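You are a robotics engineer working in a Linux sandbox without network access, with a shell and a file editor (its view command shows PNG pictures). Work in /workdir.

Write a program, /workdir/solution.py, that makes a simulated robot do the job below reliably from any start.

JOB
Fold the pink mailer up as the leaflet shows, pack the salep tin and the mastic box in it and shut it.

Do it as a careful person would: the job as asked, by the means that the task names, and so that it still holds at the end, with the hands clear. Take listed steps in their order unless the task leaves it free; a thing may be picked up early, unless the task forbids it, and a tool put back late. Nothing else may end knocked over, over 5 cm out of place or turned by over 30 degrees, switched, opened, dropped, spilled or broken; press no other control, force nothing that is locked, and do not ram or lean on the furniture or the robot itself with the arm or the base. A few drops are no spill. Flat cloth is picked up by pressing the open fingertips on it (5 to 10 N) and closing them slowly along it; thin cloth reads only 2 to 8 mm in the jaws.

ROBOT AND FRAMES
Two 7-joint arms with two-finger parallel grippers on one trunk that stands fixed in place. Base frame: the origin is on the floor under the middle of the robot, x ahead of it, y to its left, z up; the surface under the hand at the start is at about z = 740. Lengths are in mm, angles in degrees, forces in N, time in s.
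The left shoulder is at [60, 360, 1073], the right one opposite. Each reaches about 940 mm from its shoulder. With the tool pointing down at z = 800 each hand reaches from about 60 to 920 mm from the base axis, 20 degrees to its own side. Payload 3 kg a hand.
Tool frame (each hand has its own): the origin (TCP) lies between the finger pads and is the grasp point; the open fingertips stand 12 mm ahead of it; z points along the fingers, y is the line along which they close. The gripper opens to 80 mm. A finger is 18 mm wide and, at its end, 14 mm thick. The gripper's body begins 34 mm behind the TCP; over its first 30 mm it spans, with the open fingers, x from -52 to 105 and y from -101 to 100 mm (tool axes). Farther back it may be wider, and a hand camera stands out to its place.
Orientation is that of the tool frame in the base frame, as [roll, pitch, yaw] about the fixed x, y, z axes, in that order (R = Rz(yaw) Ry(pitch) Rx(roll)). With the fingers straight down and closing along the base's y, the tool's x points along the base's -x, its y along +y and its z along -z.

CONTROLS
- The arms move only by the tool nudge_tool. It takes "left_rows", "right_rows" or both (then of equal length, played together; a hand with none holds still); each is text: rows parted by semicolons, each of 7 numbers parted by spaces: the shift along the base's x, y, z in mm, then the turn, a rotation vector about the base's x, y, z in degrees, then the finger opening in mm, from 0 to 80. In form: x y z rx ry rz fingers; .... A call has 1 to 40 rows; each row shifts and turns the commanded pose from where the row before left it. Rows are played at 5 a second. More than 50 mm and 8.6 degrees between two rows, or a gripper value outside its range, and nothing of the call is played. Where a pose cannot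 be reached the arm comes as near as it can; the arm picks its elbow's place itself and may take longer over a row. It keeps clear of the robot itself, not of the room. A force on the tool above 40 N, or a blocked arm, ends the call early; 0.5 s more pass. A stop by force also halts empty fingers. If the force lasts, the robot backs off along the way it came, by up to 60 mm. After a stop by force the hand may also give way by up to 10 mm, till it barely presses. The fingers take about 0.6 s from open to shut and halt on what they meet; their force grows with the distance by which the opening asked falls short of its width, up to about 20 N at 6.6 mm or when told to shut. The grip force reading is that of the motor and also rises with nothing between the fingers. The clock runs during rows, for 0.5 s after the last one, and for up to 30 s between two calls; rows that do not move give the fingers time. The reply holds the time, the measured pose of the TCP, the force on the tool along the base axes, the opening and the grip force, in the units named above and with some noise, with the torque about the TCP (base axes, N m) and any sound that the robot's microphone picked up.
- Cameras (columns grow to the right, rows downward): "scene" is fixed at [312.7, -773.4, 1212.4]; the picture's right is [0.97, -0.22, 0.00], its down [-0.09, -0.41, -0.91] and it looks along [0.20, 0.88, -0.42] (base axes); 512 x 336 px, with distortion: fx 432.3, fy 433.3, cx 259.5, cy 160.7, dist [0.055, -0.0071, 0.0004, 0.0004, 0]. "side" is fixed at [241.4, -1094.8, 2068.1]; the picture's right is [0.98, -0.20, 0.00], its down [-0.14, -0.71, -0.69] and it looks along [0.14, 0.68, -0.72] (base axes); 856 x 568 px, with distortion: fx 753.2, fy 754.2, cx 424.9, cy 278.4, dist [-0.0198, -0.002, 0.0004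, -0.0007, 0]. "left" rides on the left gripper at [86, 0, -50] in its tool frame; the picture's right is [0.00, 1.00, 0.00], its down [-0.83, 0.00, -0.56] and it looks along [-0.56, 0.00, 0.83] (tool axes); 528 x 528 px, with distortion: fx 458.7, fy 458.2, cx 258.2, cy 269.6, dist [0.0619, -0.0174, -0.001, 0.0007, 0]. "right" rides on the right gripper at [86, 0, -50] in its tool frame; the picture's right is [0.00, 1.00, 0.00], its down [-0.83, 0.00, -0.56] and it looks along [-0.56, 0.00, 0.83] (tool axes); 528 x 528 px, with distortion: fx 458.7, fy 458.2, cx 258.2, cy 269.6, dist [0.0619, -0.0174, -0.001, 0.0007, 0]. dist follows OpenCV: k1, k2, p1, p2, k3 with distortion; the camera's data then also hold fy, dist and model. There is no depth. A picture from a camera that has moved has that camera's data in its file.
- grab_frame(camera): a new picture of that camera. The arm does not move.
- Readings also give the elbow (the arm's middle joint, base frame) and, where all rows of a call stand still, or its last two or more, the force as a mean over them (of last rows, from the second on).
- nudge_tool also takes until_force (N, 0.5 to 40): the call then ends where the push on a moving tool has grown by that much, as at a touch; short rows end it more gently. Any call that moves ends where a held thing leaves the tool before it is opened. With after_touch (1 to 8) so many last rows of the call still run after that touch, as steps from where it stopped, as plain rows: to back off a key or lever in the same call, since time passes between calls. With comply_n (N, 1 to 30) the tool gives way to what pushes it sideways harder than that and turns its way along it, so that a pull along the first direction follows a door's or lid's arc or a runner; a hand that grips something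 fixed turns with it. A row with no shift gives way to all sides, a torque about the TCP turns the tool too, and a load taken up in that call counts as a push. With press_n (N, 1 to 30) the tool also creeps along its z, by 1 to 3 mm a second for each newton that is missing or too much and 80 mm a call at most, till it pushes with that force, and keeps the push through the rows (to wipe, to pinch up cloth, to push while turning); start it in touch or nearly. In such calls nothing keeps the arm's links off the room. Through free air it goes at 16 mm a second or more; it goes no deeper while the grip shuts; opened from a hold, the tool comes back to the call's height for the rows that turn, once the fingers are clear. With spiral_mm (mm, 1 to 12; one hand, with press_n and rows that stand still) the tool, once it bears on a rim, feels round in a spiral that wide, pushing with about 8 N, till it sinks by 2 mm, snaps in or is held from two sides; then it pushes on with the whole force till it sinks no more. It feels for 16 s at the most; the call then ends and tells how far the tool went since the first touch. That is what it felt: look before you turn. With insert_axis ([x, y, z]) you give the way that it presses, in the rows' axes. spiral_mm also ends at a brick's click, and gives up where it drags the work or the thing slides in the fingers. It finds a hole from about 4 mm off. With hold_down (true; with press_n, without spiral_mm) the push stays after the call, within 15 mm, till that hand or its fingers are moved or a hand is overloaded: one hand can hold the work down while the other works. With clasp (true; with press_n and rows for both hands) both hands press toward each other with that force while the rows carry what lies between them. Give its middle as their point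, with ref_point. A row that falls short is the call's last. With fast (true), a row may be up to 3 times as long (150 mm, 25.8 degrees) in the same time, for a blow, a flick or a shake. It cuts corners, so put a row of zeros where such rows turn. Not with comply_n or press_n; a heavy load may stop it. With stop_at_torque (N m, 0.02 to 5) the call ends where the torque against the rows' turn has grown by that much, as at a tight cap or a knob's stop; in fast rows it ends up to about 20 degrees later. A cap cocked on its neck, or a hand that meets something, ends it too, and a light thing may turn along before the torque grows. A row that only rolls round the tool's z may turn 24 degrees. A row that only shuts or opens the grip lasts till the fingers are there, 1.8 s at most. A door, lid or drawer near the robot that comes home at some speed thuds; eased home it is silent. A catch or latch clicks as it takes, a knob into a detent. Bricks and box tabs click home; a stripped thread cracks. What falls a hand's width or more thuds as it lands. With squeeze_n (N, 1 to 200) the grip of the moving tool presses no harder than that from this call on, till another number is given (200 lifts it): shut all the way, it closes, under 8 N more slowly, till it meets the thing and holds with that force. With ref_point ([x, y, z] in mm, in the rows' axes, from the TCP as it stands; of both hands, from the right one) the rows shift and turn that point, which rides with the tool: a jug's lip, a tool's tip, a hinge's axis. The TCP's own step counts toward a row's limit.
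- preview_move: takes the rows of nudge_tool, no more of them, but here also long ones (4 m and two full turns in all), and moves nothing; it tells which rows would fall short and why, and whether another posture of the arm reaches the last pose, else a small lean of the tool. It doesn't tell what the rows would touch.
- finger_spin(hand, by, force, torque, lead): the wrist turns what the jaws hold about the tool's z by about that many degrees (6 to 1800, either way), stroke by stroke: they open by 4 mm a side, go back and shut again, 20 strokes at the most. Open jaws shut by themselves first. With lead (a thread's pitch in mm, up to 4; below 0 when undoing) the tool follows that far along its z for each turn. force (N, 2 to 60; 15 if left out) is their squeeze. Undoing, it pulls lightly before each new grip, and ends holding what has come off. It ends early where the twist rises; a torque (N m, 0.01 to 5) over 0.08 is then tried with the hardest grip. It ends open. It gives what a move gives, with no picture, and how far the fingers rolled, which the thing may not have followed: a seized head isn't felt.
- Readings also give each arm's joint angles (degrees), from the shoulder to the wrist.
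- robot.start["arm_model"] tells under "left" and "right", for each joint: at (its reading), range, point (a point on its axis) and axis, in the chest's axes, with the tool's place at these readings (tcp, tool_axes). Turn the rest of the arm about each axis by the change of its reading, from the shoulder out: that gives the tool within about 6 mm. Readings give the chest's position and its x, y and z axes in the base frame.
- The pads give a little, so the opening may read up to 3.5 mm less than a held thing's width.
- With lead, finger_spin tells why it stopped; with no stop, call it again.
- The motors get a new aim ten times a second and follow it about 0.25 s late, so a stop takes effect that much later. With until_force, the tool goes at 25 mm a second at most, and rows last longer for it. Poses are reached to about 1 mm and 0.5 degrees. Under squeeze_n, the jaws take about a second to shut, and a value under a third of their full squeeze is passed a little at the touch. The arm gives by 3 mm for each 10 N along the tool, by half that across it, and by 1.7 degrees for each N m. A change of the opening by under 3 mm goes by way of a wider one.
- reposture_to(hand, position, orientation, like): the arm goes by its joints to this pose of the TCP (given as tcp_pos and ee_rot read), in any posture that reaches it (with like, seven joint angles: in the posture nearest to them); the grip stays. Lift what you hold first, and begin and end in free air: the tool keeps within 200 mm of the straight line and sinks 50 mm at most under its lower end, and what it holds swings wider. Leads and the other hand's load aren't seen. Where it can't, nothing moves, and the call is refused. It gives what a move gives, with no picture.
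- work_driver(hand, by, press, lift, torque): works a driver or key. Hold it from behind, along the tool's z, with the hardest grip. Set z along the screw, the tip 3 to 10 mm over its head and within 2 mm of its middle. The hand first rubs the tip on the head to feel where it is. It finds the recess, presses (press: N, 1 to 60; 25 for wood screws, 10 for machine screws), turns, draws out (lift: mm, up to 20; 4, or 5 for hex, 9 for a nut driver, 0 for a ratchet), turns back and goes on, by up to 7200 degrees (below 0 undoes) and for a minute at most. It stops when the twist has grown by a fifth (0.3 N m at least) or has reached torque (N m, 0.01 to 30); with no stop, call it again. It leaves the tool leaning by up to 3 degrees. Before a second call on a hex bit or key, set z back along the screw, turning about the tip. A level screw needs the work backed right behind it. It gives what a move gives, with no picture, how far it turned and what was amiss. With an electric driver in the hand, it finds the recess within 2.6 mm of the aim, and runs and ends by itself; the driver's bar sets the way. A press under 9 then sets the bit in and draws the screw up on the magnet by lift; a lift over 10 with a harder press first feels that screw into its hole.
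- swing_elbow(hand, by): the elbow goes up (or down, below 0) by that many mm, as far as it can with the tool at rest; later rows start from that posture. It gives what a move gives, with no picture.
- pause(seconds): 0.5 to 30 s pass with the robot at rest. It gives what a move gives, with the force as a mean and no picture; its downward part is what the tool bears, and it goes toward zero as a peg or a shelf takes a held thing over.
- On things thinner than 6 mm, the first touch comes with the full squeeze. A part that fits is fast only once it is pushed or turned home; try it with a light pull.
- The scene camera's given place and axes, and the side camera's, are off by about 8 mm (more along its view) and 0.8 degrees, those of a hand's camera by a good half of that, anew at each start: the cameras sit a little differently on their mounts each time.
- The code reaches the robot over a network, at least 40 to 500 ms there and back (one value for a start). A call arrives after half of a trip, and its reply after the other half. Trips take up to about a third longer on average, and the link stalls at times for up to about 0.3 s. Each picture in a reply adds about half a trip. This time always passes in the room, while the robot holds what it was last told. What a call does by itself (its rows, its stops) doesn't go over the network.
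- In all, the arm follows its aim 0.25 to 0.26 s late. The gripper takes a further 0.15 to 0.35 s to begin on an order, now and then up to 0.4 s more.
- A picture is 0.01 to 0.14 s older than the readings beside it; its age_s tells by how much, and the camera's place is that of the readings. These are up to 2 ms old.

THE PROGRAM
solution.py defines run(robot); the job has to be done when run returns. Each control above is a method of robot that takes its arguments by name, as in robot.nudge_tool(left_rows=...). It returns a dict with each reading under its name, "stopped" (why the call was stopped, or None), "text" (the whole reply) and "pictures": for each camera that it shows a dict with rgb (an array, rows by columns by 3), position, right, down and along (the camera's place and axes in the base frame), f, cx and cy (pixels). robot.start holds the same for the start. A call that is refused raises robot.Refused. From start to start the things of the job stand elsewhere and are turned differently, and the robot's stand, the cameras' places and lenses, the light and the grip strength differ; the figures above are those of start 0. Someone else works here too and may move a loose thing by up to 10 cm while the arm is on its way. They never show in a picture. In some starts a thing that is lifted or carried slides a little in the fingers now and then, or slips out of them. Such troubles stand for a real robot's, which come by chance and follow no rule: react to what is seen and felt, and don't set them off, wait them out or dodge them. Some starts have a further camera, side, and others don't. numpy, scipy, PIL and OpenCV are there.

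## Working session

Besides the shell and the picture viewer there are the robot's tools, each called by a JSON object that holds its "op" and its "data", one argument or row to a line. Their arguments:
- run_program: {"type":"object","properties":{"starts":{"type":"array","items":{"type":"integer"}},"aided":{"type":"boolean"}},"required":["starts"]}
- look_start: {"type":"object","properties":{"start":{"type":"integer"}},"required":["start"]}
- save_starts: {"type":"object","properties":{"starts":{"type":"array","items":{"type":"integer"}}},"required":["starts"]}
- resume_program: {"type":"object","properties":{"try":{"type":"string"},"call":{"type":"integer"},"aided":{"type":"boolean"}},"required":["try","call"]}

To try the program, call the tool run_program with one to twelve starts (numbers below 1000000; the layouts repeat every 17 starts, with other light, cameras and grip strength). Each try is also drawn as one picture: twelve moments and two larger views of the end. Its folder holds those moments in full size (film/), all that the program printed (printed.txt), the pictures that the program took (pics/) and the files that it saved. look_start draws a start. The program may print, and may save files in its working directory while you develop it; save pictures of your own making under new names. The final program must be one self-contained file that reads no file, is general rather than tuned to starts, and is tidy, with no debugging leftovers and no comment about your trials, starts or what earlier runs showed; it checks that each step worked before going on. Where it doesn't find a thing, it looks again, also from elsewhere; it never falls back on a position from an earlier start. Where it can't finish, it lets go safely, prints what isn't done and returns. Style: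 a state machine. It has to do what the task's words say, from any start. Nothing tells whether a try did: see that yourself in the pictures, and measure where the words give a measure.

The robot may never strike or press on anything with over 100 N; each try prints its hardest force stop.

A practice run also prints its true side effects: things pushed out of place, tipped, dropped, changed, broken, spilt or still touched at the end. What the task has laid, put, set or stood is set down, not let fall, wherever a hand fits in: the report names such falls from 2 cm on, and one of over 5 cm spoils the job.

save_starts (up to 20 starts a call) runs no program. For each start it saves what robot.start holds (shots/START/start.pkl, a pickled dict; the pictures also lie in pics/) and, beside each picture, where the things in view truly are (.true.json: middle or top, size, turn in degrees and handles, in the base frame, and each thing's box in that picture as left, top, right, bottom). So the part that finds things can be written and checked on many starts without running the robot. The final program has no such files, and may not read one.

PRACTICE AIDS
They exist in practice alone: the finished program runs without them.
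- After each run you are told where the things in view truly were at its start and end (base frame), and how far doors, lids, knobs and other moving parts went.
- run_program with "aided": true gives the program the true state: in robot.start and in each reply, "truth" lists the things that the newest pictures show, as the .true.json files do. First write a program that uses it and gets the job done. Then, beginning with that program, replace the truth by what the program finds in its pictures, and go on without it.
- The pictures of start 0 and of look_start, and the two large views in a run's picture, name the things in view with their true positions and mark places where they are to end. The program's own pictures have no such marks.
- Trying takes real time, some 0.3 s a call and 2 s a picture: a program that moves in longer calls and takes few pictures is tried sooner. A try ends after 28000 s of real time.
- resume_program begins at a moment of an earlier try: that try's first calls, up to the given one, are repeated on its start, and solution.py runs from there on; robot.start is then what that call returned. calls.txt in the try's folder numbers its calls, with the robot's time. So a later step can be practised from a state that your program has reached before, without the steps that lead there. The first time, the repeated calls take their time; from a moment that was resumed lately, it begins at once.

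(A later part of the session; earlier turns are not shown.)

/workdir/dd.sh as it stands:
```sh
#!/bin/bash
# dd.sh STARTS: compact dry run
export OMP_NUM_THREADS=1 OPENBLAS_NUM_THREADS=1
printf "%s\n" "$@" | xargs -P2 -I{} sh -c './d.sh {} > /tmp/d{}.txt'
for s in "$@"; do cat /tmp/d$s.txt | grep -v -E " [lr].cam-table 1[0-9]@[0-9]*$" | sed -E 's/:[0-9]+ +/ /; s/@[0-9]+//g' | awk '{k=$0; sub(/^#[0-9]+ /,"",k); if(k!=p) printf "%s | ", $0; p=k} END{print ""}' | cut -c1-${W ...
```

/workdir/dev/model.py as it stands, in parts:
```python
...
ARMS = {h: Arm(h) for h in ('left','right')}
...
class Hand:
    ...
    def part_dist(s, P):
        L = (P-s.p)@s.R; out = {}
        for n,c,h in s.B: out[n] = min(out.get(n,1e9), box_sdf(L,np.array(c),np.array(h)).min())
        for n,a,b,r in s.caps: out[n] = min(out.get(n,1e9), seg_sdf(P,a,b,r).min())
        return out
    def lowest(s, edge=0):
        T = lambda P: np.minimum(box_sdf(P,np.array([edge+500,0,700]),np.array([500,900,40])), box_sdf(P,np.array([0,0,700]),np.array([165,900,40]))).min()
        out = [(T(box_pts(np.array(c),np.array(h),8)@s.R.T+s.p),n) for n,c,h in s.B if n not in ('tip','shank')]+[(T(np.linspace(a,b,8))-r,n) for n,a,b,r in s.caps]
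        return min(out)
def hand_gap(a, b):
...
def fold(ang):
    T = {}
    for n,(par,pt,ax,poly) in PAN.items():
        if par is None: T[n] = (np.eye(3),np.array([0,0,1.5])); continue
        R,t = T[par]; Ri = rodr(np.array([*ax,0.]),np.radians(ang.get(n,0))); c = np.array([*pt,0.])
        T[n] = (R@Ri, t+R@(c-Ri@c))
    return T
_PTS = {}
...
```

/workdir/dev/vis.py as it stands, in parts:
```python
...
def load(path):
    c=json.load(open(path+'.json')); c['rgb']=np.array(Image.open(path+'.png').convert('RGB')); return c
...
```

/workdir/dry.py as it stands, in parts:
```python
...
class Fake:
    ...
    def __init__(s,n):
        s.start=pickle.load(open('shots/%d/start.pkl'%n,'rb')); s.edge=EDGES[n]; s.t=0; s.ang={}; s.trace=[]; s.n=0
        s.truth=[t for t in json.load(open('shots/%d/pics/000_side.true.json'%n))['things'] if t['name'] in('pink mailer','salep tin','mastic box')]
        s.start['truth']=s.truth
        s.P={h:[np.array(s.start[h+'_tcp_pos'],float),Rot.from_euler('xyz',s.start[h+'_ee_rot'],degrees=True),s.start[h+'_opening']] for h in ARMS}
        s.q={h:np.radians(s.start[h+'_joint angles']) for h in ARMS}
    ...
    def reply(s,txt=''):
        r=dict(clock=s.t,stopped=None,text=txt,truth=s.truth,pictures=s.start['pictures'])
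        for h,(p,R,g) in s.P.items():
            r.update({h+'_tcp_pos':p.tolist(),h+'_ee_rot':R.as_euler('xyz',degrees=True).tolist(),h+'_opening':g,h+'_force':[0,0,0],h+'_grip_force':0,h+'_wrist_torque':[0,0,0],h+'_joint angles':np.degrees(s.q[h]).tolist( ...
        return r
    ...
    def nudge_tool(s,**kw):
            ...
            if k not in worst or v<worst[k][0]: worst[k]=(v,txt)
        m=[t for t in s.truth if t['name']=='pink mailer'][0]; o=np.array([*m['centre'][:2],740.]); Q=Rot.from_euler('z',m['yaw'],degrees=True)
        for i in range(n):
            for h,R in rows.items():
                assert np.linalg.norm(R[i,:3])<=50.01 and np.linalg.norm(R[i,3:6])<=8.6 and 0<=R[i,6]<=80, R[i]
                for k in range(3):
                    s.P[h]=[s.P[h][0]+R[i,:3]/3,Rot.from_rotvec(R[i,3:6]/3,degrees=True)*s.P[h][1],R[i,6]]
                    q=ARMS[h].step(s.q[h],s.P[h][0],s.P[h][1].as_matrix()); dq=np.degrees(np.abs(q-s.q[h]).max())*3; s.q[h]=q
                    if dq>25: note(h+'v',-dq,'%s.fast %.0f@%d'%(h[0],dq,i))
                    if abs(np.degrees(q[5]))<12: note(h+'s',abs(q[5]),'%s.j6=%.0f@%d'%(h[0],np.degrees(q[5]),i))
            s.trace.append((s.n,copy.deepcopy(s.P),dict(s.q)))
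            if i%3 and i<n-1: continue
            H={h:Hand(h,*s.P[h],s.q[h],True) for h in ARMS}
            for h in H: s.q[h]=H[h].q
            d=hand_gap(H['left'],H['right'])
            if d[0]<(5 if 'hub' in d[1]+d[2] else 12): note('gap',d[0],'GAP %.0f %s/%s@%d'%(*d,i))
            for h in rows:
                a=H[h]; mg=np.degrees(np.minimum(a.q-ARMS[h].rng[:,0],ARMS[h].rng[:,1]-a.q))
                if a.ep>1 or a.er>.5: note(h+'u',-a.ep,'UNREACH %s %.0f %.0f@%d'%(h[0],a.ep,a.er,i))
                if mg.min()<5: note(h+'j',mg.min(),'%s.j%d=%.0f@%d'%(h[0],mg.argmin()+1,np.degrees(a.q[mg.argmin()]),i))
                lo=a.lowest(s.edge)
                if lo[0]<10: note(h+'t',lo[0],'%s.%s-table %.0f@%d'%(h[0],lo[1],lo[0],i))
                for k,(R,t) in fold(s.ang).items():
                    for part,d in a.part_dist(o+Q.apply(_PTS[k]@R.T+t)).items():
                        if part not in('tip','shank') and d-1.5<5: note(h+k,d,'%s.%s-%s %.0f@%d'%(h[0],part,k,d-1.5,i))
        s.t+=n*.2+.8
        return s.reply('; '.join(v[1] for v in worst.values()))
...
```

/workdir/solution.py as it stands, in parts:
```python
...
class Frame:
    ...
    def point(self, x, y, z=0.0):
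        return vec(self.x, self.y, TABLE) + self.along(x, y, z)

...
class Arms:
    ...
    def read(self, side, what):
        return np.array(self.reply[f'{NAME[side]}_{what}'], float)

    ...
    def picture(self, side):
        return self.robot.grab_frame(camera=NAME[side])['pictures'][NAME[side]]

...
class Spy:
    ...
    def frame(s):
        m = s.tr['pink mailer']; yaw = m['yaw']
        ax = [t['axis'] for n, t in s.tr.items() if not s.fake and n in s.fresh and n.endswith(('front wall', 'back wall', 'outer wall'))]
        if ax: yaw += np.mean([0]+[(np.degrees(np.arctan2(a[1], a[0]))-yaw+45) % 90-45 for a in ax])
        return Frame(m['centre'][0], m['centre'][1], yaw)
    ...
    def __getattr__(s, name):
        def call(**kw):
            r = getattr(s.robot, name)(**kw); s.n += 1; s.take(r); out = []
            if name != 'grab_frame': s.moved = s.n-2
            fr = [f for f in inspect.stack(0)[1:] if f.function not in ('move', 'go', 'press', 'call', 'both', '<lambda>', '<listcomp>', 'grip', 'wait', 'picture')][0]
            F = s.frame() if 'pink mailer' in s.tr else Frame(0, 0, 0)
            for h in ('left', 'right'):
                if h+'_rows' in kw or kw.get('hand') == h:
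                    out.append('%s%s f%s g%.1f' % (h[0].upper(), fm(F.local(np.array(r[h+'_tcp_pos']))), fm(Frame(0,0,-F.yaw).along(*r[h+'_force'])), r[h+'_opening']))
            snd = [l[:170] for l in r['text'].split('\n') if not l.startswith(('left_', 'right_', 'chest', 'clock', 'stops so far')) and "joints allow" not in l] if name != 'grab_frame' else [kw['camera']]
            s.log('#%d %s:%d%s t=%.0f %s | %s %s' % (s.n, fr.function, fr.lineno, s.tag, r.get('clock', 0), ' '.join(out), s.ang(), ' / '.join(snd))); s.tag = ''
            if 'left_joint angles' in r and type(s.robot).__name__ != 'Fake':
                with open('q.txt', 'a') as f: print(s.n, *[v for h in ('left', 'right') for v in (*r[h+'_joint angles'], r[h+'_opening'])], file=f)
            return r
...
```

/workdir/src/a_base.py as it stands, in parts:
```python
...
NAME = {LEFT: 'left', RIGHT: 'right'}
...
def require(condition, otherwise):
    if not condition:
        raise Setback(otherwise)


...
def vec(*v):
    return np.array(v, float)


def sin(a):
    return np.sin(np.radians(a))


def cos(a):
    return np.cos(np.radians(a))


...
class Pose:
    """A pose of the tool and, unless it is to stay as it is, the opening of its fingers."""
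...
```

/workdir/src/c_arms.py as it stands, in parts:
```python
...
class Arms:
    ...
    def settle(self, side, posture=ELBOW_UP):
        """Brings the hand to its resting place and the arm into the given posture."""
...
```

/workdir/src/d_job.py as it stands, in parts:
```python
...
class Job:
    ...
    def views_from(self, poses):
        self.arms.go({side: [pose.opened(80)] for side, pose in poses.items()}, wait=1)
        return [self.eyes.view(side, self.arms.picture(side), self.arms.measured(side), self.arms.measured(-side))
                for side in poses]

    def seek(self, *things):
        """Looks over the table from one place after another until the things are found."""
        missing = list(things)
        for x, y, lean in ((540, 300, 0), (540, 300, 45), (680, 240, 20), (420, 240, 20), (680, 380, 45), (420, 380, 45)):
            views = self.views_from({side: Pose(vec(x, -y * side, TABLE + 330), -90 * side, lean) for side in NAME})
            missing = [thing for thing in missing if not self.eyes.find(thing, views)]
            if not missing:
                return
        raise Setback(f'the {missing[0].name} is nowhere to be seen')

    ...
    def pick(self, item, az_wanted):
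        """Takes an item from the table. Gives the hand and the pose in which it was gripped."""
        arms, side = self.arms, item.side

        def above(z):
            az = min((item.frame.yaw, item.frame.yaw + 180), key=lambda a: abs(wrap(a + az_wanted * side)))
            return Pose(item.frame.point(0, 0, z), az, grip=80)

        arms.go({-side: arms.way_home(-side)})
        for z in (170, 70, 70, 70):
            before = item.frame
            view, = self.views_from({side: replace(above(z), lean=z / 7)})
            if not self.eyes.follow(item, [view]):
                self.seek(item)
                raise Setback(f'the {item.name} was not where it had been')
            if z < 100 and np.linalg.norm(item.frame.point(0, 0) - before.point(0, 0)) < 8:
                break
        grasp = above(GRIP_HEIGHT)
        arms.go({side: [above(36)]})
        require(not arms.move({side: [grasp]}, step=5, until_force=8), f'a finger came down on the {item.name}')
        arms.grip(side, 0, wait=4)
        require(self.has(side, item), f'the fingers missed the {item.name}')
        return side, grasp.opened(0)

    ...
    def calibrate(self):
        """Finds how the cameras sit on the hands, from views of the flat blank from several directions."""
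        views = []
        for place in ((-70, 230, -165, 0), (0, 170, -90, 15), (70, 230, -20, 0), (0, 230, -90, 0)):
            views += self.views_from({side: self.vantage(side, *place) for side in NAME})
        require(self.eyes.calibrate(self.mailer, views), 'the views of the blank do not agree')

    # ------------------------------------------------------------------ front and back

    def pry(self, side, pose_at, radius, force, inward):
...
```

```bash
            x, _, z = frame.local(pose.p + pose.R.apply(INNER_EDGE))
            u, w = side * x - HALF_Y, z - SKIN
            angle = heading(u, w) + np.degrees(SKIN / np.hypot(u, w))
            if angle > target - 0.7:
                break
            down = np.clip(min(0.8 * (target - angle), 0.5 * (17 - force[2])), 0, 4)
            shift = vec(0, 0, -down) + 0.4 * (0.3 * force[2] + 1 + force @ inward) * inward
            arms.go({side: [arms.aim[side].moved(shift)]}, step=2.5, wait=7)
        arms.go({side: [arms.aim[side].up(0.4 * max(0, force[2] - 8))]}, wait=25)

    def push_over(self, side, crease, radius, held_at, start, end, target=None):
        """Gets under a lifted flap and turns it over, while the other hand holds the blank."""
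        arms, frame = self.arms, self.across
        inward = frame.along(-side, 0)

        def under(a, r=radius - 10, lean=-25):
            return frame.pose(side, rim(crease, r, a), 0, lean, grip=30, ref=INNER_EDGE)

        hold = frame.pose(-side, (held_at - crease, 0, 0), 0, -25, grip=70, ref=OUTER_EDGE)
        beside = under(start, radius - 8).moved(-20 * inward)
        arms.go({side: [beside.up(40).moved(-15 * inward)], -side: [hold.up(100), hold.up(25)]})
        arms.go({side: [beside]}, wait=1)
        arms.hold(-side, hold, 16, -2 * inward)
        arms.go({side: [under(a) for a in np.linspace(start, end, 20)]}, step=8, wait=2)
        if target:
            self.crease_wall(side, frame, target)
        back = [under(a, lean=-20) for a in sweep(end, end / 2 - 5, 4)]
        arms.go({side: back + [back[-1].up(50).moved(-20 * inward)]}, step=18)
        arms.go({-side: [hold.up(z) for z in (4, 30, 100)]})
        arms.holding.clear()

    def fold_front(self):
        self.lift_flap(-self.lead, 'front', HALF_Y, FRONT)
        self.mailer.expect({'front': 88}, {('front ear', side): -10 for side in NAME})
        self.push_over(-self.lead, HALF_Y, FRONT, 125, 24, 136, target=149)
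        self.look()
        require(self.angle('front') > 78, 'the front wall does not stay up')

    def bend_tuck(self):
        """Bends the tuck flap up: it is the handle by which the lid and the back wall are raised."""
        self.lift_flap(self.lead, 'tuck', HALF_Y + BACK + LID, TUCK)
        self.mailer.expect({'tuck': 60})
        self.push_over(self.lead, HALF_Y + BACK + LID, TUCK, 95, 21, 120)
        self.look()
        require(self.angle('tuck') > 48, 'the tuck flap does not stay up')

    def raise_back(self):
        """Turns the blank by the tuck flap until the lid points away, then swings the lid and the back wall up."""
        arms, side, start = self.arms, self.lead, self.box
        goal = Frame(float(np.clip(self.flat_place.x - 70, 490, 530)), -60 * side, 270)

        def pinch(frame, back, flap, grip=0):
            y, z = vec(HALF_Y, SKIN) + (BACK + LID) * vec(cos(back), sin(back)) + (TUCK - 3.6) * vec(cos(flap), sin(flap))
            return frame.turned(90 * side).pose(side, (y, 28, z), 90, 0, 90 - flap, grip).flipped()

        def flap_at(back):
            return np.interp(back, (0, 80, 142), (92, 92, 120))

        arms.settle(-side)
        flap = self.angle('tuck') + 6
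        arms.go({side: [pinch(start, 0, flap, 40).drawn_back(45)]})
        arms.go({side: [pinch(start, 0, flap, 40)]}, step=15, wait=1)
        arms.grip(side, 0, wait=3)
        require(arms.opening(side) > 1.5, 'the fingers missed the tuck flap')
        arms.go({side: [pinch(start.towards(goal, k), 0, np.interp(k, (0, 1 / 3), (flap, 92))).up(5)
                        for k in np.linspace(0, 1, 18)] + [pinch(goal, 0, 92)]}, step=25, wait=1)
        self.mailer.frame = goal
        require(arms.opening(side) > 1.5, 'the tuck flap slipped out of the fingers')
        self.hold_down(-side)
        self.mailer.expect({'back': 77, 'lid': 1, 'tuck': 2})
        arms.go({side: [pinch(goal, a, flap_at(a)) for a in sweep(0, 142, 25)]}, step=20, wait=1)
        arms.wait(6)
        arms.go({side: [pinch(goal, a, flap_at(a) - 10) for a in sweep(142, 80, 7)]}, step=25, wait=1)
        arms.grip(side, 50)
        arms.go({side: [arms.aim[side].up(40), arms.aim[side].up(40).moved(vec(0, -200 * side, 0))]})
        self.look()
        require(self.angle('back') > 50, 'the back wall does not stay up')

    def crease_back(self):
        arms, side = self.arms, self.lead
        self.hold_down(-side)
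        frame = self.across

        def behind(a):
            return frame.pose(side, rim(HALF_Y, 47, a, 34), 0, np.interp(a, (60, 115), (-31, -8)), grip=30,
                              ref=INNER_EDGE)

        ready, aside = behind(35).moved(frame.along(30 * side, 0)), frame.along(0, -250)
        self.mailer.expect({'back': 88}, {('back ear', ear): -13 for ear in NAME})
        arms.settle(side)
        arms.go({side: [ready.moved(aside).up(170), ready.moved(aside).up(20), ready]})
        arms.go({side: [behind(a) for a in np.linspace(35, 138, 17)]}, step=8, wait=2)
        self.crease_wall(side, frame, 149.5)
        arms.go({side: [behind(a) for a in np.linspace(138, 35, 12)] + [ready]}, step=15)
        arms.go({side: [ready.moved(aside).up(20), ready.moved(aside).up(80)]})
        self.look()
        require(self.angle('back') > 82, 'the back wall does not stay upright')

    # ------------------------------------------------------------------ ears, sides, wings and tuck

    def hold_down(self, side):
        """Has a hand hold the mailer: on its side wall if that stands, else on the strip that lies flat."""
        arms = self.arms
        if side in arms.holding:
            return
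        arms.settle(side)
        if self.angle(('outer', side)) > 80:
            top = self.box.pose(side, (89.3, -30, 60.6), -29, -33.5, -17.5, grip=0, ref=(-3, 0, TIP))
            arms.go({side: [top.up(50).moved(self.box.along(40 * side, 0)), top.up(25)]}, wait=1)
            arms.hold(side, top, 14, self.box.along(-2 * side, 0))
        else:
            strip = self.box.pose(side, (188, 0, 0), 0, -20, grip=70, ref=OUTER_EDGE)
            arms.go({side: [strip.up(100), strip.up(25)]}, wait=1)
            arms.hold(side, strip, 16)

    def get_ready(self, side, posture):
        """Makes one hand ready for work on the mailer while the other holds it down."""
        if side in self.arms.holding:
            self.arms.let_go(side)
            self.look()
        if -side not in self.arms.holding:
            self.hold_down(-side)
            self.look()
        self.arms.settle(side, posture)

    def fold_back_ear(self, side):
        arms, box = self.arms, self.box

        def ear(a):
            grip, r = np.interp(a, (40, 90), (78, 36)), np.interp(a, (60, 100), (35, 43))
            at = (EAR_X + r * cos(a) + SKIN * sin(a), 57.5 - r * sin(a) + SKIN * cos(a), 35)
            return box.pose(side, at, -min(a, 90), -27, 0, grip, ref=(-9, -grip / 2, TIP))

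        ready, out = ear(-22).moved(box.along(0, 2)), box.along(side * cos(22), sin(22))
        arms.go({side: [ready.moved(70 * out).up(60), ready.moved(45 * out), ready]}, step=30)
        arms.go({side: [ear(a) for a in sweep(-22, 146, 21)]}, wait=1)
        arms.wait(5)
        arms.go({side: [ear(a) for a in sweep(146, 72, 7)]})

    def square_back(self, side):
        """Takes the folded back ear and draws the back wall upright by it."""
        arms = self.arms
        arms.go({side: [self.box.pose(side, (87, 22, 44), -88, -20, grip=30)]})
        arms.grip(side, 0, wait=5, squeeze_n=3)
        arms.go({side: [self.box.pose(side, (86, 14, 37), -88, -22)]}, step=3, wait=2)
        arms.grip(side, 36, squeeze_n=200)

    def fold_front_ear(self, side):
        arms, box = self.arms, self.box

        def ear(a):
            past = np.interp(a, (88, 105), (0, 1))
            at = (EAR_X + 38 * cos(a) + SKIN * sin(a), -57.5 + 38 * sin(a) - SKIN * cos(a) + 2 * past, 30)
            return box.pose(side, at, -90, -10, -20, 0, ref=(18 * past - 9, FINGER, TIP))

        ready = ear(-25).moved(box.along(0, -10))
        arms.go({side: [ready.up(50), ready]}, step=30)
        arms.go({side: [ear(a) for a in sweep(-25, 150, 20)]}, wait=1)
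        arms.wait(5)
        arms.go({side: [ear(a) for a in sweep(150, 68, 8)]})

    def square_front(self, side):
        """Nudges the front wall upright from outside."""
        def at(x, y):
            return self.box.pose(side, (x, y, 45), -90, -15, grip=0, ref=INNER_EDGE)

        self.arms.go({side: [at(115, -55), at(110, -80), at(65, -78)]}, step=25)
        self.arms.go({side: [at(65, -56.5)]}, step=5, wait=3)
        self.arms.go({side: [at(65, -75)]}, step=8)

    def fold_ears(self, which):
        """Turns in the two ears of one side. That pushes the walls out, so after the last ears they are set right."""
        arms, side = self.arms, which * self.lead
        self.get_ready(side, ELBOW_IN)
        walls = 83 if which > 0 else 88
        self.mailer.expect({('back ear', side): 83, ('front ear', side): 85, 'front': walls, 'back': walls})
        for fold, square in ((self.fold_back_ear, self.square_back), (self.fold_front_ear, self.square_front)):
            fold(side)
            if which < 0:
                square(side)
            arms.go({side: [arms.aim[side].up(45)]})
        self.look()
        require(min(self.angle(('back ear', side)), self.angle(('front ear', side))) > 60, 'an ear does not stay in')

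    def raise_strip(self, side):
        """Lifts the strip of a side by its end until a finger gets under it, and stands it up."""
        arms, box = self.arms, self.box

        def end(a, r, tilt, lean=0, grip=0, depth=0):
            return box.pose(side, rim(HALF_X, r, a), -90, lean, tilt, grip, ref=(0, grip / 2 + FINGER, TIP - depth))

        def under(a, r):
            return end(a, r, np.interp(a, (6, 30), (-4, -25)), np.interp(a, (30, 60), (0, -12)), depth=9).moved(error)

        beside = end(0, STRIP + 5, 1)
        arms.go({side: [beside.up(60), beside.up(25)]}, wait=1)
        arms.touch(side, beside)
        error, give = self.pry(side, lambda a, r: end(a, r, 1), STRIP, 5, box.along(-side, 0))
        arms.go({side: [end(a, STRIP - give - a / 20, np.interp(a, (6, 25), (1, -15))).moved(error)
                        for a in sweep(0, 42, 14)]}, wait=1)
        arms.go({side: [end(42, STRIP + 12, -15), under(20, STRIP + 14), under(6, STRIP + 10)]}, step=15, wait=2)
        arms.go({side: [under(a, STRIP - 4) for a in np.interp(range(19), (0, 6, 12, 18), (6, 20, 40, 65))]},
                step=8, wait=1)
        arms.go({side: [end(a, STRIP - 16, -15, -12, 40) for a in np.linspace(70, 92, 6)]}, step=8, wait=1)

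    def roll_in(self, side):
        """Rolls the upper half of the standing strip over the ears and down inside them."""
        arms, box = self.arms, self.box

        def over(a, r, grip, tilt, corner):
            top = vec(HALF_X, SIDE + SKIN) + ROLL * vec(-sin(a / 2), cos(a / 2))
            x, z = top + r * vec(-sin(a), cos(a)) + SKIN * vec(cos(a), sin(a))
            return box.pose(side, (x, 0, z), -90, -12, tilt, grip, ref=(0, grip / 2 + corner, TIP))

        def down(a):
            return over(a, np.interp(a, (80, 120), (38, 43)), np.interp(a, (90, 115, 140, 160), (66, 54, 42, 28)),
                        np.interp(a, (110, 155), (-12, 0)), 0)

        arms.go({side: [over(a, 42, 66, -12, FINGER) for a in sweep(0, 80, 10)]}, step=8, wait=1)
        arms.go({side: [down(a) for a in sweep(80, 110, 5)]}, step=8, wait=1)
        arms.let_go(-side)
        for start, end in ((110, 140), (140, 160)):
            arms.go({side: [down(a) for a in sweep(start, end, 5)]}, step=8, wait=1)

    def latch(self, side):
        """Squeezes the two walls of a side together until the tabs sit in their slots. Tells whether they do."""
        arms = self.arms

        def astride(z, grip=0, tilt=0):
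            return self.box.pose(side, (85 - np.interp(grip, (12, 30), (0, 7)), 0, z), -90, -12, tilt, grip)

        arms.go({side: [astride(35, 30, 8), astride(33, 28, 16)]}, wait=2)
        for _ in range(3):
            arms.move({side: [astride(32, tilt=16)]}, wait=6, squeeze_n=200)
            arms.move({side: [astride(35)]}, turn=4, wait=4)
            if arms.opening(side) < 11:
                break
            arms.move({side: [astride(35)]}, wait=4, squeeze_n=5)
            arms.move({side: [astride(32, tilt=16)]}, turn=4, wait=1)
        arms.move({side: [astride(35)]}, wait=4, squeeze_n=6)
        for z in (33, 30, 27, 24, 21):
            arms.move({side: [astride(z)]}, wait=4)
            if arms.force(side)[2] > 22:
                break
        arms.move({side: [arms.aim[side].opened(70)]}, wait=3, squeeze_n=200)
        arms.go({side: [astride(50).opened(70), astride(110).opened(70)]})

    def fold_side(self, which):
        side = which * self.lead
        self.get_ready(side, ELBOW_IN)
        self.mailer.expect({('outer', side): 90, ('top', side): 90, ('inner', side): 90},
                           {('front ear', side): 90, ('back ear', side): 90, 'front': 86, 'back': 85})
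        self.raise_strip(side)
        self.roll_in(side)
        self.latch(side)
        self.look()
        require(self.angle(('outer', side)) > 82, 'the tabs of a side wall are not in their slots')

    def lid_hinge(self):
        """Where the lid's crease lies, as y and z in the mailer's frame."""
        return vec(HALF_Y, SKIN) + BACK * vec(cos(self.angle('back')), sin(self.angle('back')))

    def fold_wing(self, which):
        """Sweeps a wing of the upright lid forward and pinches it against the lid."""
        arms, side = self.arms, which * self.lead
        self.get_ready(side, ELBOW_UP)
        box, out = self.box, self.box.along(45 * side, 0)
        lid_y = self.lid_hinge()[0] + 46 * cos(self.angle('back', 'lid'))

        def wing(a):
            r, corner = np.interp(a, (70, 100), (37, 31)), np.interp(a, (70, 100), (FINGER, 0))
            at = (WING_X + r * cos(a) + SKIN * sin(a), lid_y - r * sin(a) + SKIN * cos(a), np.interp(a, (50, 100), (102, 112)))
            return box.pose(side, at, 0, -66, grip=36, ref=(-9, 18 + corner, TIP))

        gap = CARD + 30 * sin(156)
        pinch = box.pose(side, (WING_X + 30 * cos(156), lid_y + SKIN - gap / 2, 112), 0, -66, grip=36, ref=INNER_EDGE)
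        self.mailer.expect({('wing', side): 89, 'back': 89, 'lid': 0})
        arms.go({side: [wing(-14).moved(2 * out).up(60), wing(-14).moved(out), wing(-14)]}, step=35)
        arms.go({side: [wing(a) for a in sweep(-14, 125, 21)]}, step=8, wait=1)
        arms.go({side: [pinch]}, step=5, wait=1)
        arms.grip(side, gap, wait=28)
        arms.grip(side, 36)
        arms.go({side: [wing(a) for a in (125, 110, 95, 80)] + [wing(80).moved(out)]}, step=12)
        self.look()
        require(self.angle(('wing', side)) > 78, 'a wing does not stay in')

    def fold_tuck(self):
        """Takes the tuck flap from above and bends it forward against the lid."""
        arms, side = self.arms, -self.lead
        self.get_ready(side, ELBOW_OUT)
        box, hinge, upright = self.box, self.lid_hinge(), self.angle('back', 'lid')

        def pinch(lid, flap, grip=0):
            y, z = hinge + LID * vec(cos(lid), sin(lid)) + (TUCK - 8) * vec(cos(flap), sin(flap))
            return box.pose(side, (0, y, z), 0, 0, flap - 90, grip)

        flap = upright + self.angle('tuck')
        ready = pinch(upright, flap, 50)
        self.mailer.expect({'back': 84, 'lid': -17, 'tuck': 50})
        arms.go({side: [ready.drawn_back(45).moved(box.along(150 * side, 0)), ready.drawn_back(45)]})
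        arms.go({side: [ready]}, step=15, wait=1)
        arms.grip(side, 0, wait=3)
        require(arms.opening(side) > 1.5, 'the fingers missed the tuck flap')
        arms.go({side: [pinch(upright + k * (40 - upright), flap + k * (148 - flap)) for k in sweep(0, 1, 14)]},
                step=15, wait=1)
        arms.wait(5)
        arms.go({side: [pinch(40 + 28 * k, 148 - 28 * k) for k in sweep(0, 1, 5)]}, step=15, wait=1)
        arms.grip(side, 50)
        at = arms.aim[side]
        arms.go({side: [at.drawn_back(45), replace(at, tilt=0).up(70).moved(box.along(150 * side, -20))]})
        arms.let_go(-side)
        arms.settle(side)
        self.look()
        require(self.angle('tuck') > 35, 'the tuck flap does not stay bent')

    # ------------------------------------------------------------------ packing and shutting

    def is_inside(self, item):
        x, y, _ = self.box.local(item.frame.point(0, 0))
        return abs(x) < HALF_X and abs(y) < HALF_Y

    def stow(self, side, item, grasp, x, height):
        """Carries the item in over the side wall, in front of the wing, and sets it down across the floor."""
        arms = self.arms

        def at(x, y, z):
            return self.box.pose(side, (x, y, z), -90)

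        self.carry(side, item, [grasp.up(18), at(215, -30, 36)], step=30, wait=1)
        self.look([-side])
        self.carry(side, item, [at(215, -30, 95), at(x, -25, 95), at(x, 2, 85)], step=30, wait=1)
        item.frame, item.floor = Frame(*arms.aim[side].p[:2], arms.aim[side].az), 85 - GRIP_HEIGHT
        self.eyes.follow(item, [self.eyes.view(side, arms.picture(side), arms.measured(side), arms.measured(-side))])
        y = 4.5 - self.box.local(item.frame.point(0, 0))[1] + self.box.local(arms.measured(side).p)[1]
        item.floor = CARD
        arms.move({side: [at(x, y, 85), at(x, y, height)]}, step=6, wait=1, until_force=8)
        require(arms.measured(side).p[2] < TABLE + 45, f'the {item.name} does not go in')
        arms.grip(side, item.width + 6, wait=4)
        arms.go({side: [at(x, y, 48)]}, step=8)
        item.frame = Frame(*at(x, 4, 0).p[:2], arms.aim[side].az)
        return at

    def pack(self, first):
        """Packs an item. The first is pushed on towards the side wall to make room for the second."""
        arms, item = self.arms, self.tin if first else self.mastic
        side, grasp = self.pick(item, 150)
        at = self.stow(side, item, grasp, *((17, 30) if first else (21, 23 + GRIP_HEIGHT - 6.5)))
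        if first:
            x = 17 - item.width / 2 - 18
            arms.go({side: [at(x, 3, 48).opened(0), at(x, 3, 29.5)]}, step=10, wait=2)
            arms.go({side: [at(x + 23, 3, 29.5), at(x + 19, 3, 29.5)]}, step=4, wait=2)
            item.frame = Frame(*at(35, 4, 0).p[:2], item.frame.yaw)
        arms.go({side: [at(0, 0, 60), at(0, -30, 100), at(220, -30, 130)]})
        self.look()
        self.eyes.follow(item, self.views_from({hand: self.vantage(hand, -40, 230, -90, 12) for hand in NAME}))
        require(self.is_inside(item), f'the {item.name} is not in the mailer')

    def on_lid(self, side, lid, back_from_end, tilt, grip):
        """The pose in which the rear fingertip lies on the outside of the lid when that stands at the angle lid."""
        y, z = self.shut_hinge + (LID - back_from_end) * vec(cos(lid), sin(lid)) + SKIN * vec(sin(lid), -cos(lid))
        return self.box.pose(side, (0, y, z), 0, 0, tilt, grip, ref=(0, -grip / 2, TIP))

    shut_hinge = vec(55.6, 59.3)

    def lower_lid(self):
        """Pushes the lid over until its wings are in the box and it stays half shut."""
        arms, side = self.arms, self.lead
        self.get_ready(side, ELBOW_UP)

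        def push(a):
            return self.on_lid(side, a, np.interp(a, (70, 130), (15, 30)), np.interp(a, (70, 170), (-28, -20)), 80)

        start = self.angle('back', 'lid') - 10
        self.mailer.expect({'back': 91, 'lid': 48, 'tuck': 50})
        arms.go({side: [push(start).up(70).moved(self.box.along(120 * side, -40)),
                        push(start).up(60).moved(self.box.along(0, 5)), push(start)]}, step=25, wait=1)
        arms.go({side: [push(a) for a in sweep(start, 168, 26)]}, step=8, wait=10)
        arms.go({side: [push(a) for a in sweep(168, 125, 6)] + [push(125).up(50)]}, step=15)
        self.look()
        require(self.angle('back', 'lid') > 120, 'the lid does not stay over')

    def shut_lid(self):
        """Takes the lid's front crease between the open fingers, steers the tuck flap in and presses the lid home."""
        arms, side, grip, low = self.arms, self.lead, 48, 27
        self.get_ready(side, ELBOW_UP)
        lid, tuck = self.angle('back', 'lid'), self.angle('tuck')

        def cradle(a, bend):
            front = low * vec(cos(a + bend), sin(a + bend)) + SKIN * vec(sin(a + bend), -cos(a + bend))
            beside, ahead = vec(sin(a), -cos(a)), vec(cos(a), sin(a))
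            chord_up = SKIN - front @ beside
            chord_back = np.sqrt(grip ** 2 - chord_up ** 2)
            return chord_back - front @ ahead, heading(*(chord_up * beside - chord_back * ahead))

        def at(a, bend):
            return self.on_lid(side, a, *cradle(a, bend), grip)

        self.mailer.expect({'back': 91, 'lid': 91, 'tuck': 88})
        arms.go({side: [at(lid, tuck).up(50).moved(self.box.along(120 * side, 0)), at(lid, tuck).up(45)]})
        arms.go({side: [at(lid, tuck)]}, step=12, wait=1)
        for k0, k1 in ((0, .33), (.33, .66), (.66, 1)):
            arms.go({side: [at(lid + 3 * k, tuck + k * (118 - tuck)) for k in sweep(k0, k1, 5)]}, step=4, wait=1)
        for k0, k1 in ((lid + 3, 153), (153, 162)):
            arms.go({side: [at(a, 118) for a in sweep(k0, k1, 6)]}, step=4, wait=1)
        back_from_end, tilt = cradle(162, 118)
        arms.go({side: [self.on_lid(side, 162 + 6 * k, back_from_end, tilt + k * (-15 - tilt), grip)
                        for k in sweep(0, 1, 6)]}, step=4, wait=1)
        for a in (172, 176, 180, 182, 184, 186, 188, 190):
            arms.go({side: [self.on_lid(side, a, back_from_end, -15, grip)]}, step=4, wait=3)
            if arms.force(side)[2] > 9:
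                break
        arms.wait(8)
        arms.go({side: [arms.aim[side].up(8), arms.aim[side].up(25)]}, step=3, wait=3)
        arms.go({side: [arms.aim[side].up(60)]})
        self.look()
        require(self.angle('back', 'lid') > 173, 'the lid does not stay shut')

    def inspect(self):
        for side in list(self.arms.holding):
            self.arms.let_go(side)
        self.arms.wait(5)
        self.mailer.expect({'lid': 91})
        self.look()
        require(self.angle('back', 'lid') > 173, 'the lid has come open again')
        for side in NAME:
            self.arms.settle(side)


# ---------------------------------------------------------------------------------------------- state machine

@dataclass(frozen=True)
class State:
    task: str
    action: callable
    then: str
    after_setback: str = None
    tries: int = 3


STATES = {
    'survey': State('find the blank and the two items', Job.survey, 'clear'),
    'clear': State('move the items out of the way', Job.clear, 'turn', tries=6),
    'turn': State('turn the blank into place', Job.turn, 'calibrate'),
    'calibrate': State('calibrate the hand cameras', Job.calibrate, 'front'),
    'front': State('fold the front wall up', Job.fold_front, 'handle', tries=4),
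    'handle': State('bend the tuck flap up', Job.bend_tuck, 'back', tries=4),
    'back': State('fold the back wall up', Job.raise_back, 'crease'),
    'crease': State('crease the back wall', Job.crease_back, 'first ears'),
    'first ears': State('turn the first ears in', lambda job: job.fold_ears(1), 'second ears'),
    'second ears': State('turn the other ears in', lambda job: job.fold_ears(-1), 'first side'),
    'first side': State('fold the first side wall', lambda job: job.fold_side(-1), 'second side'),
    'second side': State('fold the other side wall', lambda job: job.fold_side(1), 'first wing'),
    'first wing': State('fold the first wing', lambda job: job.fold_wing(1), 'second wing'),
    'second wing': State('fold the other wing', lambda job: job.fold_wing(-1), 'tuck'),
    'tuck': State('fold the tuck flap', Job.fold_tuck, 'tin'),
    'tin': State('pack the salep tin', lambda job: job.pack(True), 'mastic', tries=5),
    'mastic': State('pack the mastic box', lambda job: job.pack(False), 'lower', tries=5),
    'lower': State('bring the lid down', Job.lower_lid, 'shut'),
    'shut': State('shut the lid', Job.shut_lid, 'inspect', tries=4),
    'inspect': State('see that the lid stays shut', Job.inspect, 'done', after_setback='shut'),
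}


def work(job, refused, state='survey'):
    setbacks = Counter()
    shaken = False
    while state != 'done':
        step = STATES[state]
        try:
            if shaken and job.mailer.frame:
                job.look()
            shaken = False
            step.action(job)
            state = step.then
        except (Setback, refused) as why:
            print(f'Could not {step.task}: {why}.')
            setbacks[state] += 1
            shaken = True
            job.retreat()
            if setbacks[state] >= step.tries:
                names = list(STATES)
                print('Not done:', '; '.join(STATES[name].task for name in names[names.index(state):]) + '.')
                return
            state = step.after_setback or state
    print('The mailer is folded, packed and shut.')


def run(robot):
    work(Job(robot), robot.Refused)
E
cat > b_model.py <<'E'
# ---------------------------------------------------------------------------------------------- the things

CARD = 3.0
SKIN = CARD / 2
HALF_X, HALF_Y = 88.3, 56.6
FRONT, BACK, LID, TUCK = 57.6, 57.8, 109.8, 51.3
SIDE, ROLL, STRIP = 58.1, 6.7, 120.2
EAR_X, WING_X = 85.0, 77.0
ITEM_HEIGHT = 17.0
GRIP_HEIGHT = 17.0


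E
cat > /workdir/dev/aid.py <<'E'
# ---- development only: truth instead of eyes
import pickle
KEYS = {'F': 'front', 'B': 'back', 'LID': 'lid', 'T': 'tuck'}
for _k, _s in (('l', LEFT), ('r', RIGHT)):
    KEYS.update({_k+'fe': ('front ear', _s), _k+'be': ('back ear', _s), _k+'o': ('outer', _s), _k+'t': ('top', _s), _k+'i': ('inner', _s), _k+'w': ('wing', _s)})
if 'Eyes' not in globals():
    class Thing:
        def __init__(s, name, width=0): s.name = name; s.width = width; s.frame = None; s.floor = 0; s.angles = {k: 0. for k in KEYS.values()}; s.loose = {}; s.hints = {}
        @property
        def side(s): return LEFT if s.frame.y > 0 else RIGHT
        def expect(s, loose, hints={}): s.loose = dict(loose); s.hints = dict(hints)
        flat_corners = [(sx*x, y) for sx in (1, -1) for x, y in ((137, -114), (211, -39), (211, 39), (137, 96), (126, 164), (126, 201), (66, 270), (0, 275), (0, -114), (70, -114))]
    make_mailer = lambda: Thing('pink mailer'); make_tin = lambda: Thing('salep tin', 56); make_mastic = lambda: Thing('mastic box', 50)
    class Eyes: pass
class TrueEyes:
    def __init__(s, spy, job): s.spy = spy; s.job = job; s.n = 0
    def view(s, side, picture, pose, other):
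        return dict(side=side, picture=picture, pose=(pose.p, pose.az, pose.lean, pose.tilt), other=(other.p, other.az, other.lean, other.tilt), truth=[s.spy.tr[n] for n in s.spy.fresh], call=s.spy.n, reply={k: v for k, v in s.job.arms.reply.items() if k.startswith(('left_', 'right_'))})
    def note(s, kind, thing, views):
        if s.spy.fake: return
        f = thing.frame; s.n += 1
        fn = [q.function for q in inspect.stack(0)[2:] if q.function not in ('<listcomp>', 'look', '<lambda>')][0]
        rec = dict(kind=kind, step=fn, thing=thing.name, frame=f and (f.x, f.y, f.yaw), floor=thing.floor, angles=dict(thing.angles), loose=thing.loose, hints=thing.hints, truth=dict(s.spy.tr),
                   views=[{**v, 'picture': {k: w for k, w in v['picture'].items() if k != 'rgb'}} for v in views])
        with open('looks.pkl', 'ab') as o: pickle.dump(rec, o)
    def set(s, thing):
        spy = s.spy
        if thing.name != 'pink mailer':
            if thing.name not in spy.fresh and thing.frame and not spy.fake: spy.log('not seen', thing.name)
            if thing.name not in spy.tr: return False
            if spy.fake and thing.frame: return True
            t = spy.tr[thing.name]; thing.frame = Frame(t['centre'][0], t['centre'][1], t['yaw'])
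            if s.job.mailer.frame: spy.log(thing.name, fm(s.job.box.local(np.array(t['centre']))), '%.1f' % wrap(t['yaw']-s.job.box.yaw), t.get('tilt'))
            return True
        thing.angles.update(thing.hints); thing.angles.update(thing.loose); thing.loose = {}; thing.hints = {}
        if spy.fake:
            thing.frame = thing.frame or spy.frame(); return True
        thing.frame = spy.frame()
        for n, k in SHORT.items():
            if spy.seen.get('pink mailer '+n, -9) > spy.moved: thing.angles[KEYS[k]] = spy.tr['pink mailer '+n]['now']
        return True
    def find(s, thing, views):
        s.note('find', thing, views)
        return any(t['name'] == thing.name for v in views for t in v['truth']) and s.set(thing)
    def follow(s, thing, views): s.note('follow', thing, views); return s.set(thing)
    def calibrate(s, thing, views): s.note('calibrate', thing, views); return s.set(thing)
def aided_job(robot):
    spy = Spy(robot); job = Job(spy); job.eyes = TrueEyes(spy, job)
    if spy.fake: robot.job = job
    return spy, job
E
cd /workdir && python3 - <<'E'
s=open('dev/dbg.py').read()
s=s.replace("s.n = 0; s.tr = {};","s.n = 0; s.tr = {}; s.seen = {}; s.moved = -1;")
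s=s.replace("s.tr[t['name']] = t; s.fresh.add(t['name'])","s.tr[t['name']] = t; s.fresh.add(t['name']); s.seen[t['name']] = s.n")
s=s.replace("s.n += 1; s.take(r); out = []","s.n += 1; s.take(r); out = []\n            if name != 'grab_frame': s.moved = s.n-2")
s=s.replace("('move', 'go', 'press', 'call', 'both', '<lambda>')","('move', 'go', 'press', 'call', 'both', '<lambda>', '<listcomp>', 'grip', 'wait', 'picture')")
s=s.replace("import inspect","import inspect, time")
open('dev/dbg.py','w').write(s)
E
cat > dev/y1.py <<'E'
def run(robot):
    spy, job = aided_job(robot); work(job, robot.Refused)
E
cat > a.sh <<'E'
#!/bin/bash
# a.sh files: program with the development hooks
cd /workdir; cat src/*.py dev/dbg.py dev/aid.py "$@" > solution.py; python3 -m py_compile solution.py
E
chmod +x a.sh; ./a.sh dev/y1.py
```

```text
(no output)
```

```bash
cd /workdir && cat > dry2.py <<'E'
"""dry2.py START: plays solution.py on a kinematic stand-in and reports clearances."""
import sys, pickle, json, copy; sys.path.insert(0,'dev')
from model import *
from model import _PTS
EDGES=[240,380,450,305,300,354,293,293,390,300,293,307,248,280,430,353,396]
class Refused(Exception): pass
NS={}
class Fake:
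    Refused=Refused
    def __init__(s,n):
        s.start=pickle.load(open('shots/%d/start.pkl'%n,'rb')); s.edge=EDGES[n]; s.t=0; s.trace=[]; s.n=0
        T={t['name']:t for c in ('scene','side') for t in json.load(open('shots/%d/pics/000_%s.true.json'%(n,c)))['things'] if t['name'] in('pink mailer','salep tin','mastic box')}
        s.truth=list(T.values()); s.start['truth']=s.truth
        s.P={h:[np.array(s.start[h+'_tcp_pos'],float),Rot.from_euler('xyz',s.start[h+'_ee_rot'],degrees=True),s.start[h+'_opening']] for h in ARMS}
        s.q={h:np.radians(s.start[h+'_joint angles']) for h in ARMS}
    def reply(s,txt=''):
        r=dict(clock=s.t,stopped=None,text=txt,truth=s.truth,pictures=s.start['pictures'])
        for h,(p,R,g) in s.P.items():
            r.update({h+'_tcp_pos':p.tolist(),h+'_ee_rot':R.as_euler('xyz',degrees=True).tolist(),h+'_opening':g,h+'_force':[0,0,30],h+'_grip_force':0,h+'_wrist_torque':[0,0,0],h+'_joint angles':np.degrees(s.q[h]).tolist()})
        return r
    def reposture_to(s,hand,position,orientation,like):
        R=Rot.from_euler('xyz',orientation,degrees=True); s.P[hand]=[np.array(position),R,s.P[hand][2]]; s.n+=1
        s.q[hand]=ARMS[hand].near(np.radians(like),np.array(position),R.as_matrix()); return s.reply()
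    def grab_frame(s,camera): s.n+=1; return s.reply()
    def pause(s,seconds): s.n+=1; s.t+=seconds; return s.reply()
    def nudge_tool(s,**kw):
        rows={h:np.array([[float(v) for v in r.split()] for r in kw[h+'_rows'].split(';')]) for h in ARMS if h+'_rows' in kw}
        n=len(next(iter(rows.values()))); assert n<=40; worst={}; s.n+=1
        def note(k,v,txt):
            if k not in worst or v<worst[k][0]: worst[k]=(v,txt)
        m=s.job.mailer; K=NS['KEYS']; pts=[]
        if m.frame:
            o=np.array([m.frame.x,m.frame.y,740.]); Q=Rot.from_euler('z',m.frame.yaw,degrees=True)
            for A in (m.angles,{**m.angles,**m.hints,**m.loose}):
                pts.append({k:o+Q.apply(_PTS[k]@R.T+t) for k,(R,t) in fold({k:A[v] for k,v in K.items()}).items()})
        for i in range(n):
            for h,R in rows.items():
                assert np.linalg.norm(R[i,:3])<=50.01 and np.linalg.norm(R[i,3:6])<=8.6 and 0<=R[i,6]<=80, R[i]
                for k in range(3):
                    s.P[h]=[s.P[h][0]+R[i,:3]/3,Rot.from_rotvec(R[i,3:6]/3,degrees=True)*s.P[h][1],R[i,6]]
                    q=ARMS[h].step(s.q[h],s.P[h][0],s.P[h][1].as_matrix()); dq=np.degrees(np.abs(q-s.q[h]).max())*3; s.q[h]=q
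                    if dq>25: note(h+'v',-dq,'%s.fast %.0f@%d'%(h[0],dq,i))
                    if abs(np.degrees(q[5]))<12: note(h+'s',abs(q[5]),'%s.j6=%.0f@%d'%(h[0],np.degrees(q[5]),i))
            if i%3 and i<n-1: continue
            H={h:Hand(h,*s.P[h],s.q[h],True) for h in ARMS}
            d=hand_gap(H['left'],H['right'])
            if d[0]<(5 if 'hub' in d[1]+d[2] else 12): note('gap',d[0],'GAP %.0f %s/%s@%d'%(*d,i))
            for h in rows:
                a=H[h]; mg=np.degrees(np.minimum(a.q-ARMS[h].rng[:,0],ARMS[h].rng[:,1]-a.q))
                if a.ep>1 or a.er>.5: note(h+'u',-a.ep,'UNREACH %s %.0f %.0f@%d'%(h[0],a.ep,a.er,i))
                if mg.min()<5: note(h+'j',mg.min(),'%s.j%d=%.0f@%d'%(h[0],mg.argmin()+1,np.degrees(a.q[mg.argmin()]),i))
                lo=a.lowest(s.edge)
                if lo[0]<10: note(h+'t',lo[0],'%s.%s-table %.0f@%d'%(h[0],lo[1],lo[0],i))
                for k in (pts[0] if pts else ()):
                    D=[a.part_dist(p[k]) for p in pts]
                    for part in D[0]:
                        d=max(x[part] for x in D)
                        if part not in('tip','shank') and d-1.5<5: note(h+k,d,'%s.%s-%s %.0f@%d'%(h[0],part,k,d-1.5,i))
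                for it in (s.job.tin,s.job.mastic):
                    if it.frame:
                        P=np.array([it.frame.point(x,y,17) for x in np.linspace(-47,47,7) for y in (-28,0,28)])
                        for part,d in a.part_dist(P).items():
                            if part not in('tip','shank') and d<6: note(h+it.name,d,'%s.%s-ITEM %.0f@%d'%(h[0],part,d,i))
        s.t+=n*.2+.8
        return s.reply('; '.join(v[1] for v in worst.values()))
exec(compile(open('solution.py').read(),'solution.py','exec'),NS)
NS['require']=lambda *a:None; NS['Arms'].bear=lambda *a,**k:None; NS['Job'].crease_wall=lambda *a:None
NS['run'](Fake(int(sys.argv[1])))
E
cat > d.sh <<'E'
#!/bin/bash
for s in "$@"; do echo "== $s"; python3 dry2.py $s 2>&1 | grep -E "GAP|UNREACH|fast|\.j[0-9]|table|Error|line |Could|mailer is|\.[a-z0-9]+-[A-Za-z]+ " | sed 's/t=.*| m [^y]*y[-0-9]* t[^ ]*/ /' | cut -c1-200; done
E
time W=3000 ./dd.sh 15 4
```

```text
== 15 | #5 views_from l.j6=8 | #7 views_from l.j6=7 | #9 pick l.j6=10 | #67 look l.fast 31 | #68 views_from l.fast 31; r.fast 26 | #113 crease_back r.l7-LID -8; r.l7-T -22; r.slab-lw -2 | #114 crease_back r.l7-LID -9; r.l7-T -27; r.slab-lw -4 | #122 fold_back_ear r.slab-F 3 | #124 fold_back_ear r.slab-F 4 | #149 fold_back_ear l.slab-F 3 | #151 fold_back_ear l.slab-F 4 | #181 roll_in l.slab-lfe 5 | #213 roll_in r.slab-rfe 5 | #268 fold_tuck l.slab-T -15 | #270 fold_tuck l.slab-T -7 | #294 stow l.slab-lo 3; l.slab-lt 3; l.slab-li 3; l.slab-ro 4; l.slab-rt 3; l.slab-ri 3 | #297 pack l.slab-ro 2; l.slab-rt 2; l.slab-ri 2 | #298 pack l.slab-lt 2; l.slab-li 2; l.slab-ro 2; l.slab-rt 2; l.slab-ri 2; l.slab-lo 2 | #352 shut_lid r.j6=11 | The mailer is folded, packed and shut. | 
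== 4 | #10 pick l.j6=12 | #23 pick r.j6=9 | #24 pick r.j6=6 | #26 carry r.j6=7 | #77 look r.fast 34 | #97 push_over GAP 7 l.fore/r.fore | #98 push_over GAP 5 l.fore/r.fore | #122 crease_back l.l7-LID -8; l.l7-T -22; l.slab-rw -2 | #123 crease_back l.l7-LID -9; l.l7-T -27; l.slab-rw -4 | #131 fold_back_ear l.slab-F 3 | #133 fold_back_ear l.slab-F 4 | #158 fold_back_ear r.slab-F 3 | #160 fold_back_ear r.slab-F 4 | #190 roll_in r.slab-rfe 5 | #222 roll_in l.slab-lfe 5 | #277 fold_tuck r.slab-T -15 | #279 fold_tuck r.slab-T -7 | #297 carry l.j6=10 | #301 carry l.j6=11 | #303 stow l.slab-lo 3; l.slab-lt 3; l.slab-li 3; l.slab-ro 4; l.slab-rt 3; l.slab-ri 3 | #306 pack l.slab-ro 2; l.slab-rt 2; l.slab-ri 2 | #307 pack l.slab-lt 2; l.slab-li 2; l.slab-ro 2; l.slab-rt 2; l.slab-ri 2; l.slab-lo 2 | #361 shut_lid l.j6=9 | #362 shut_lid l.j6=11 | The mailer is folded, packed and shut. | 
real	3m44.833s
user	7m6.161s
sys	0m0.700s
```

```bash
cd /workdir && python3 - <<'E'
s=open('src/d_job.py').read()
s=s.replace("((540, 300, 0), (540, 300, 45), (680, 240, 20), (420, 240, 20), (680, 380, 45), (420, 380, 45))","((540, 260, 0), (540, 400, 22), (680, 240, 10), (420, 240, 10), (680, 420, 22), (420, 420, 22))")
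s=s.replace('''            return Pose(item.frame.point(0, 0, z), az, grip=80)
''','''            return Pose(item.frame.point(0, 0, z) + max(0, z - 70) / 2 * vec(cos(az), sin(az), 0), az, grip=80)
''')
s=s.replace("self.views_from({side: replace(above(z), lean=z / 7)})","self.views_from({side: above(z)})")
s=s.replace('''        require(self.eyes.calibrate(self.mailer, views), 'the views of the blank do not agree')
''','''        require(self.eyes.calibrate(self.mailer, views), 'the views of the blank do not agree')
        for side in NAME:
            self.arms.settle(side)
''')
open('src/d_job.py','w').write(s)
E
./a.sh dev/y1.py
```

```text
(no output)
```

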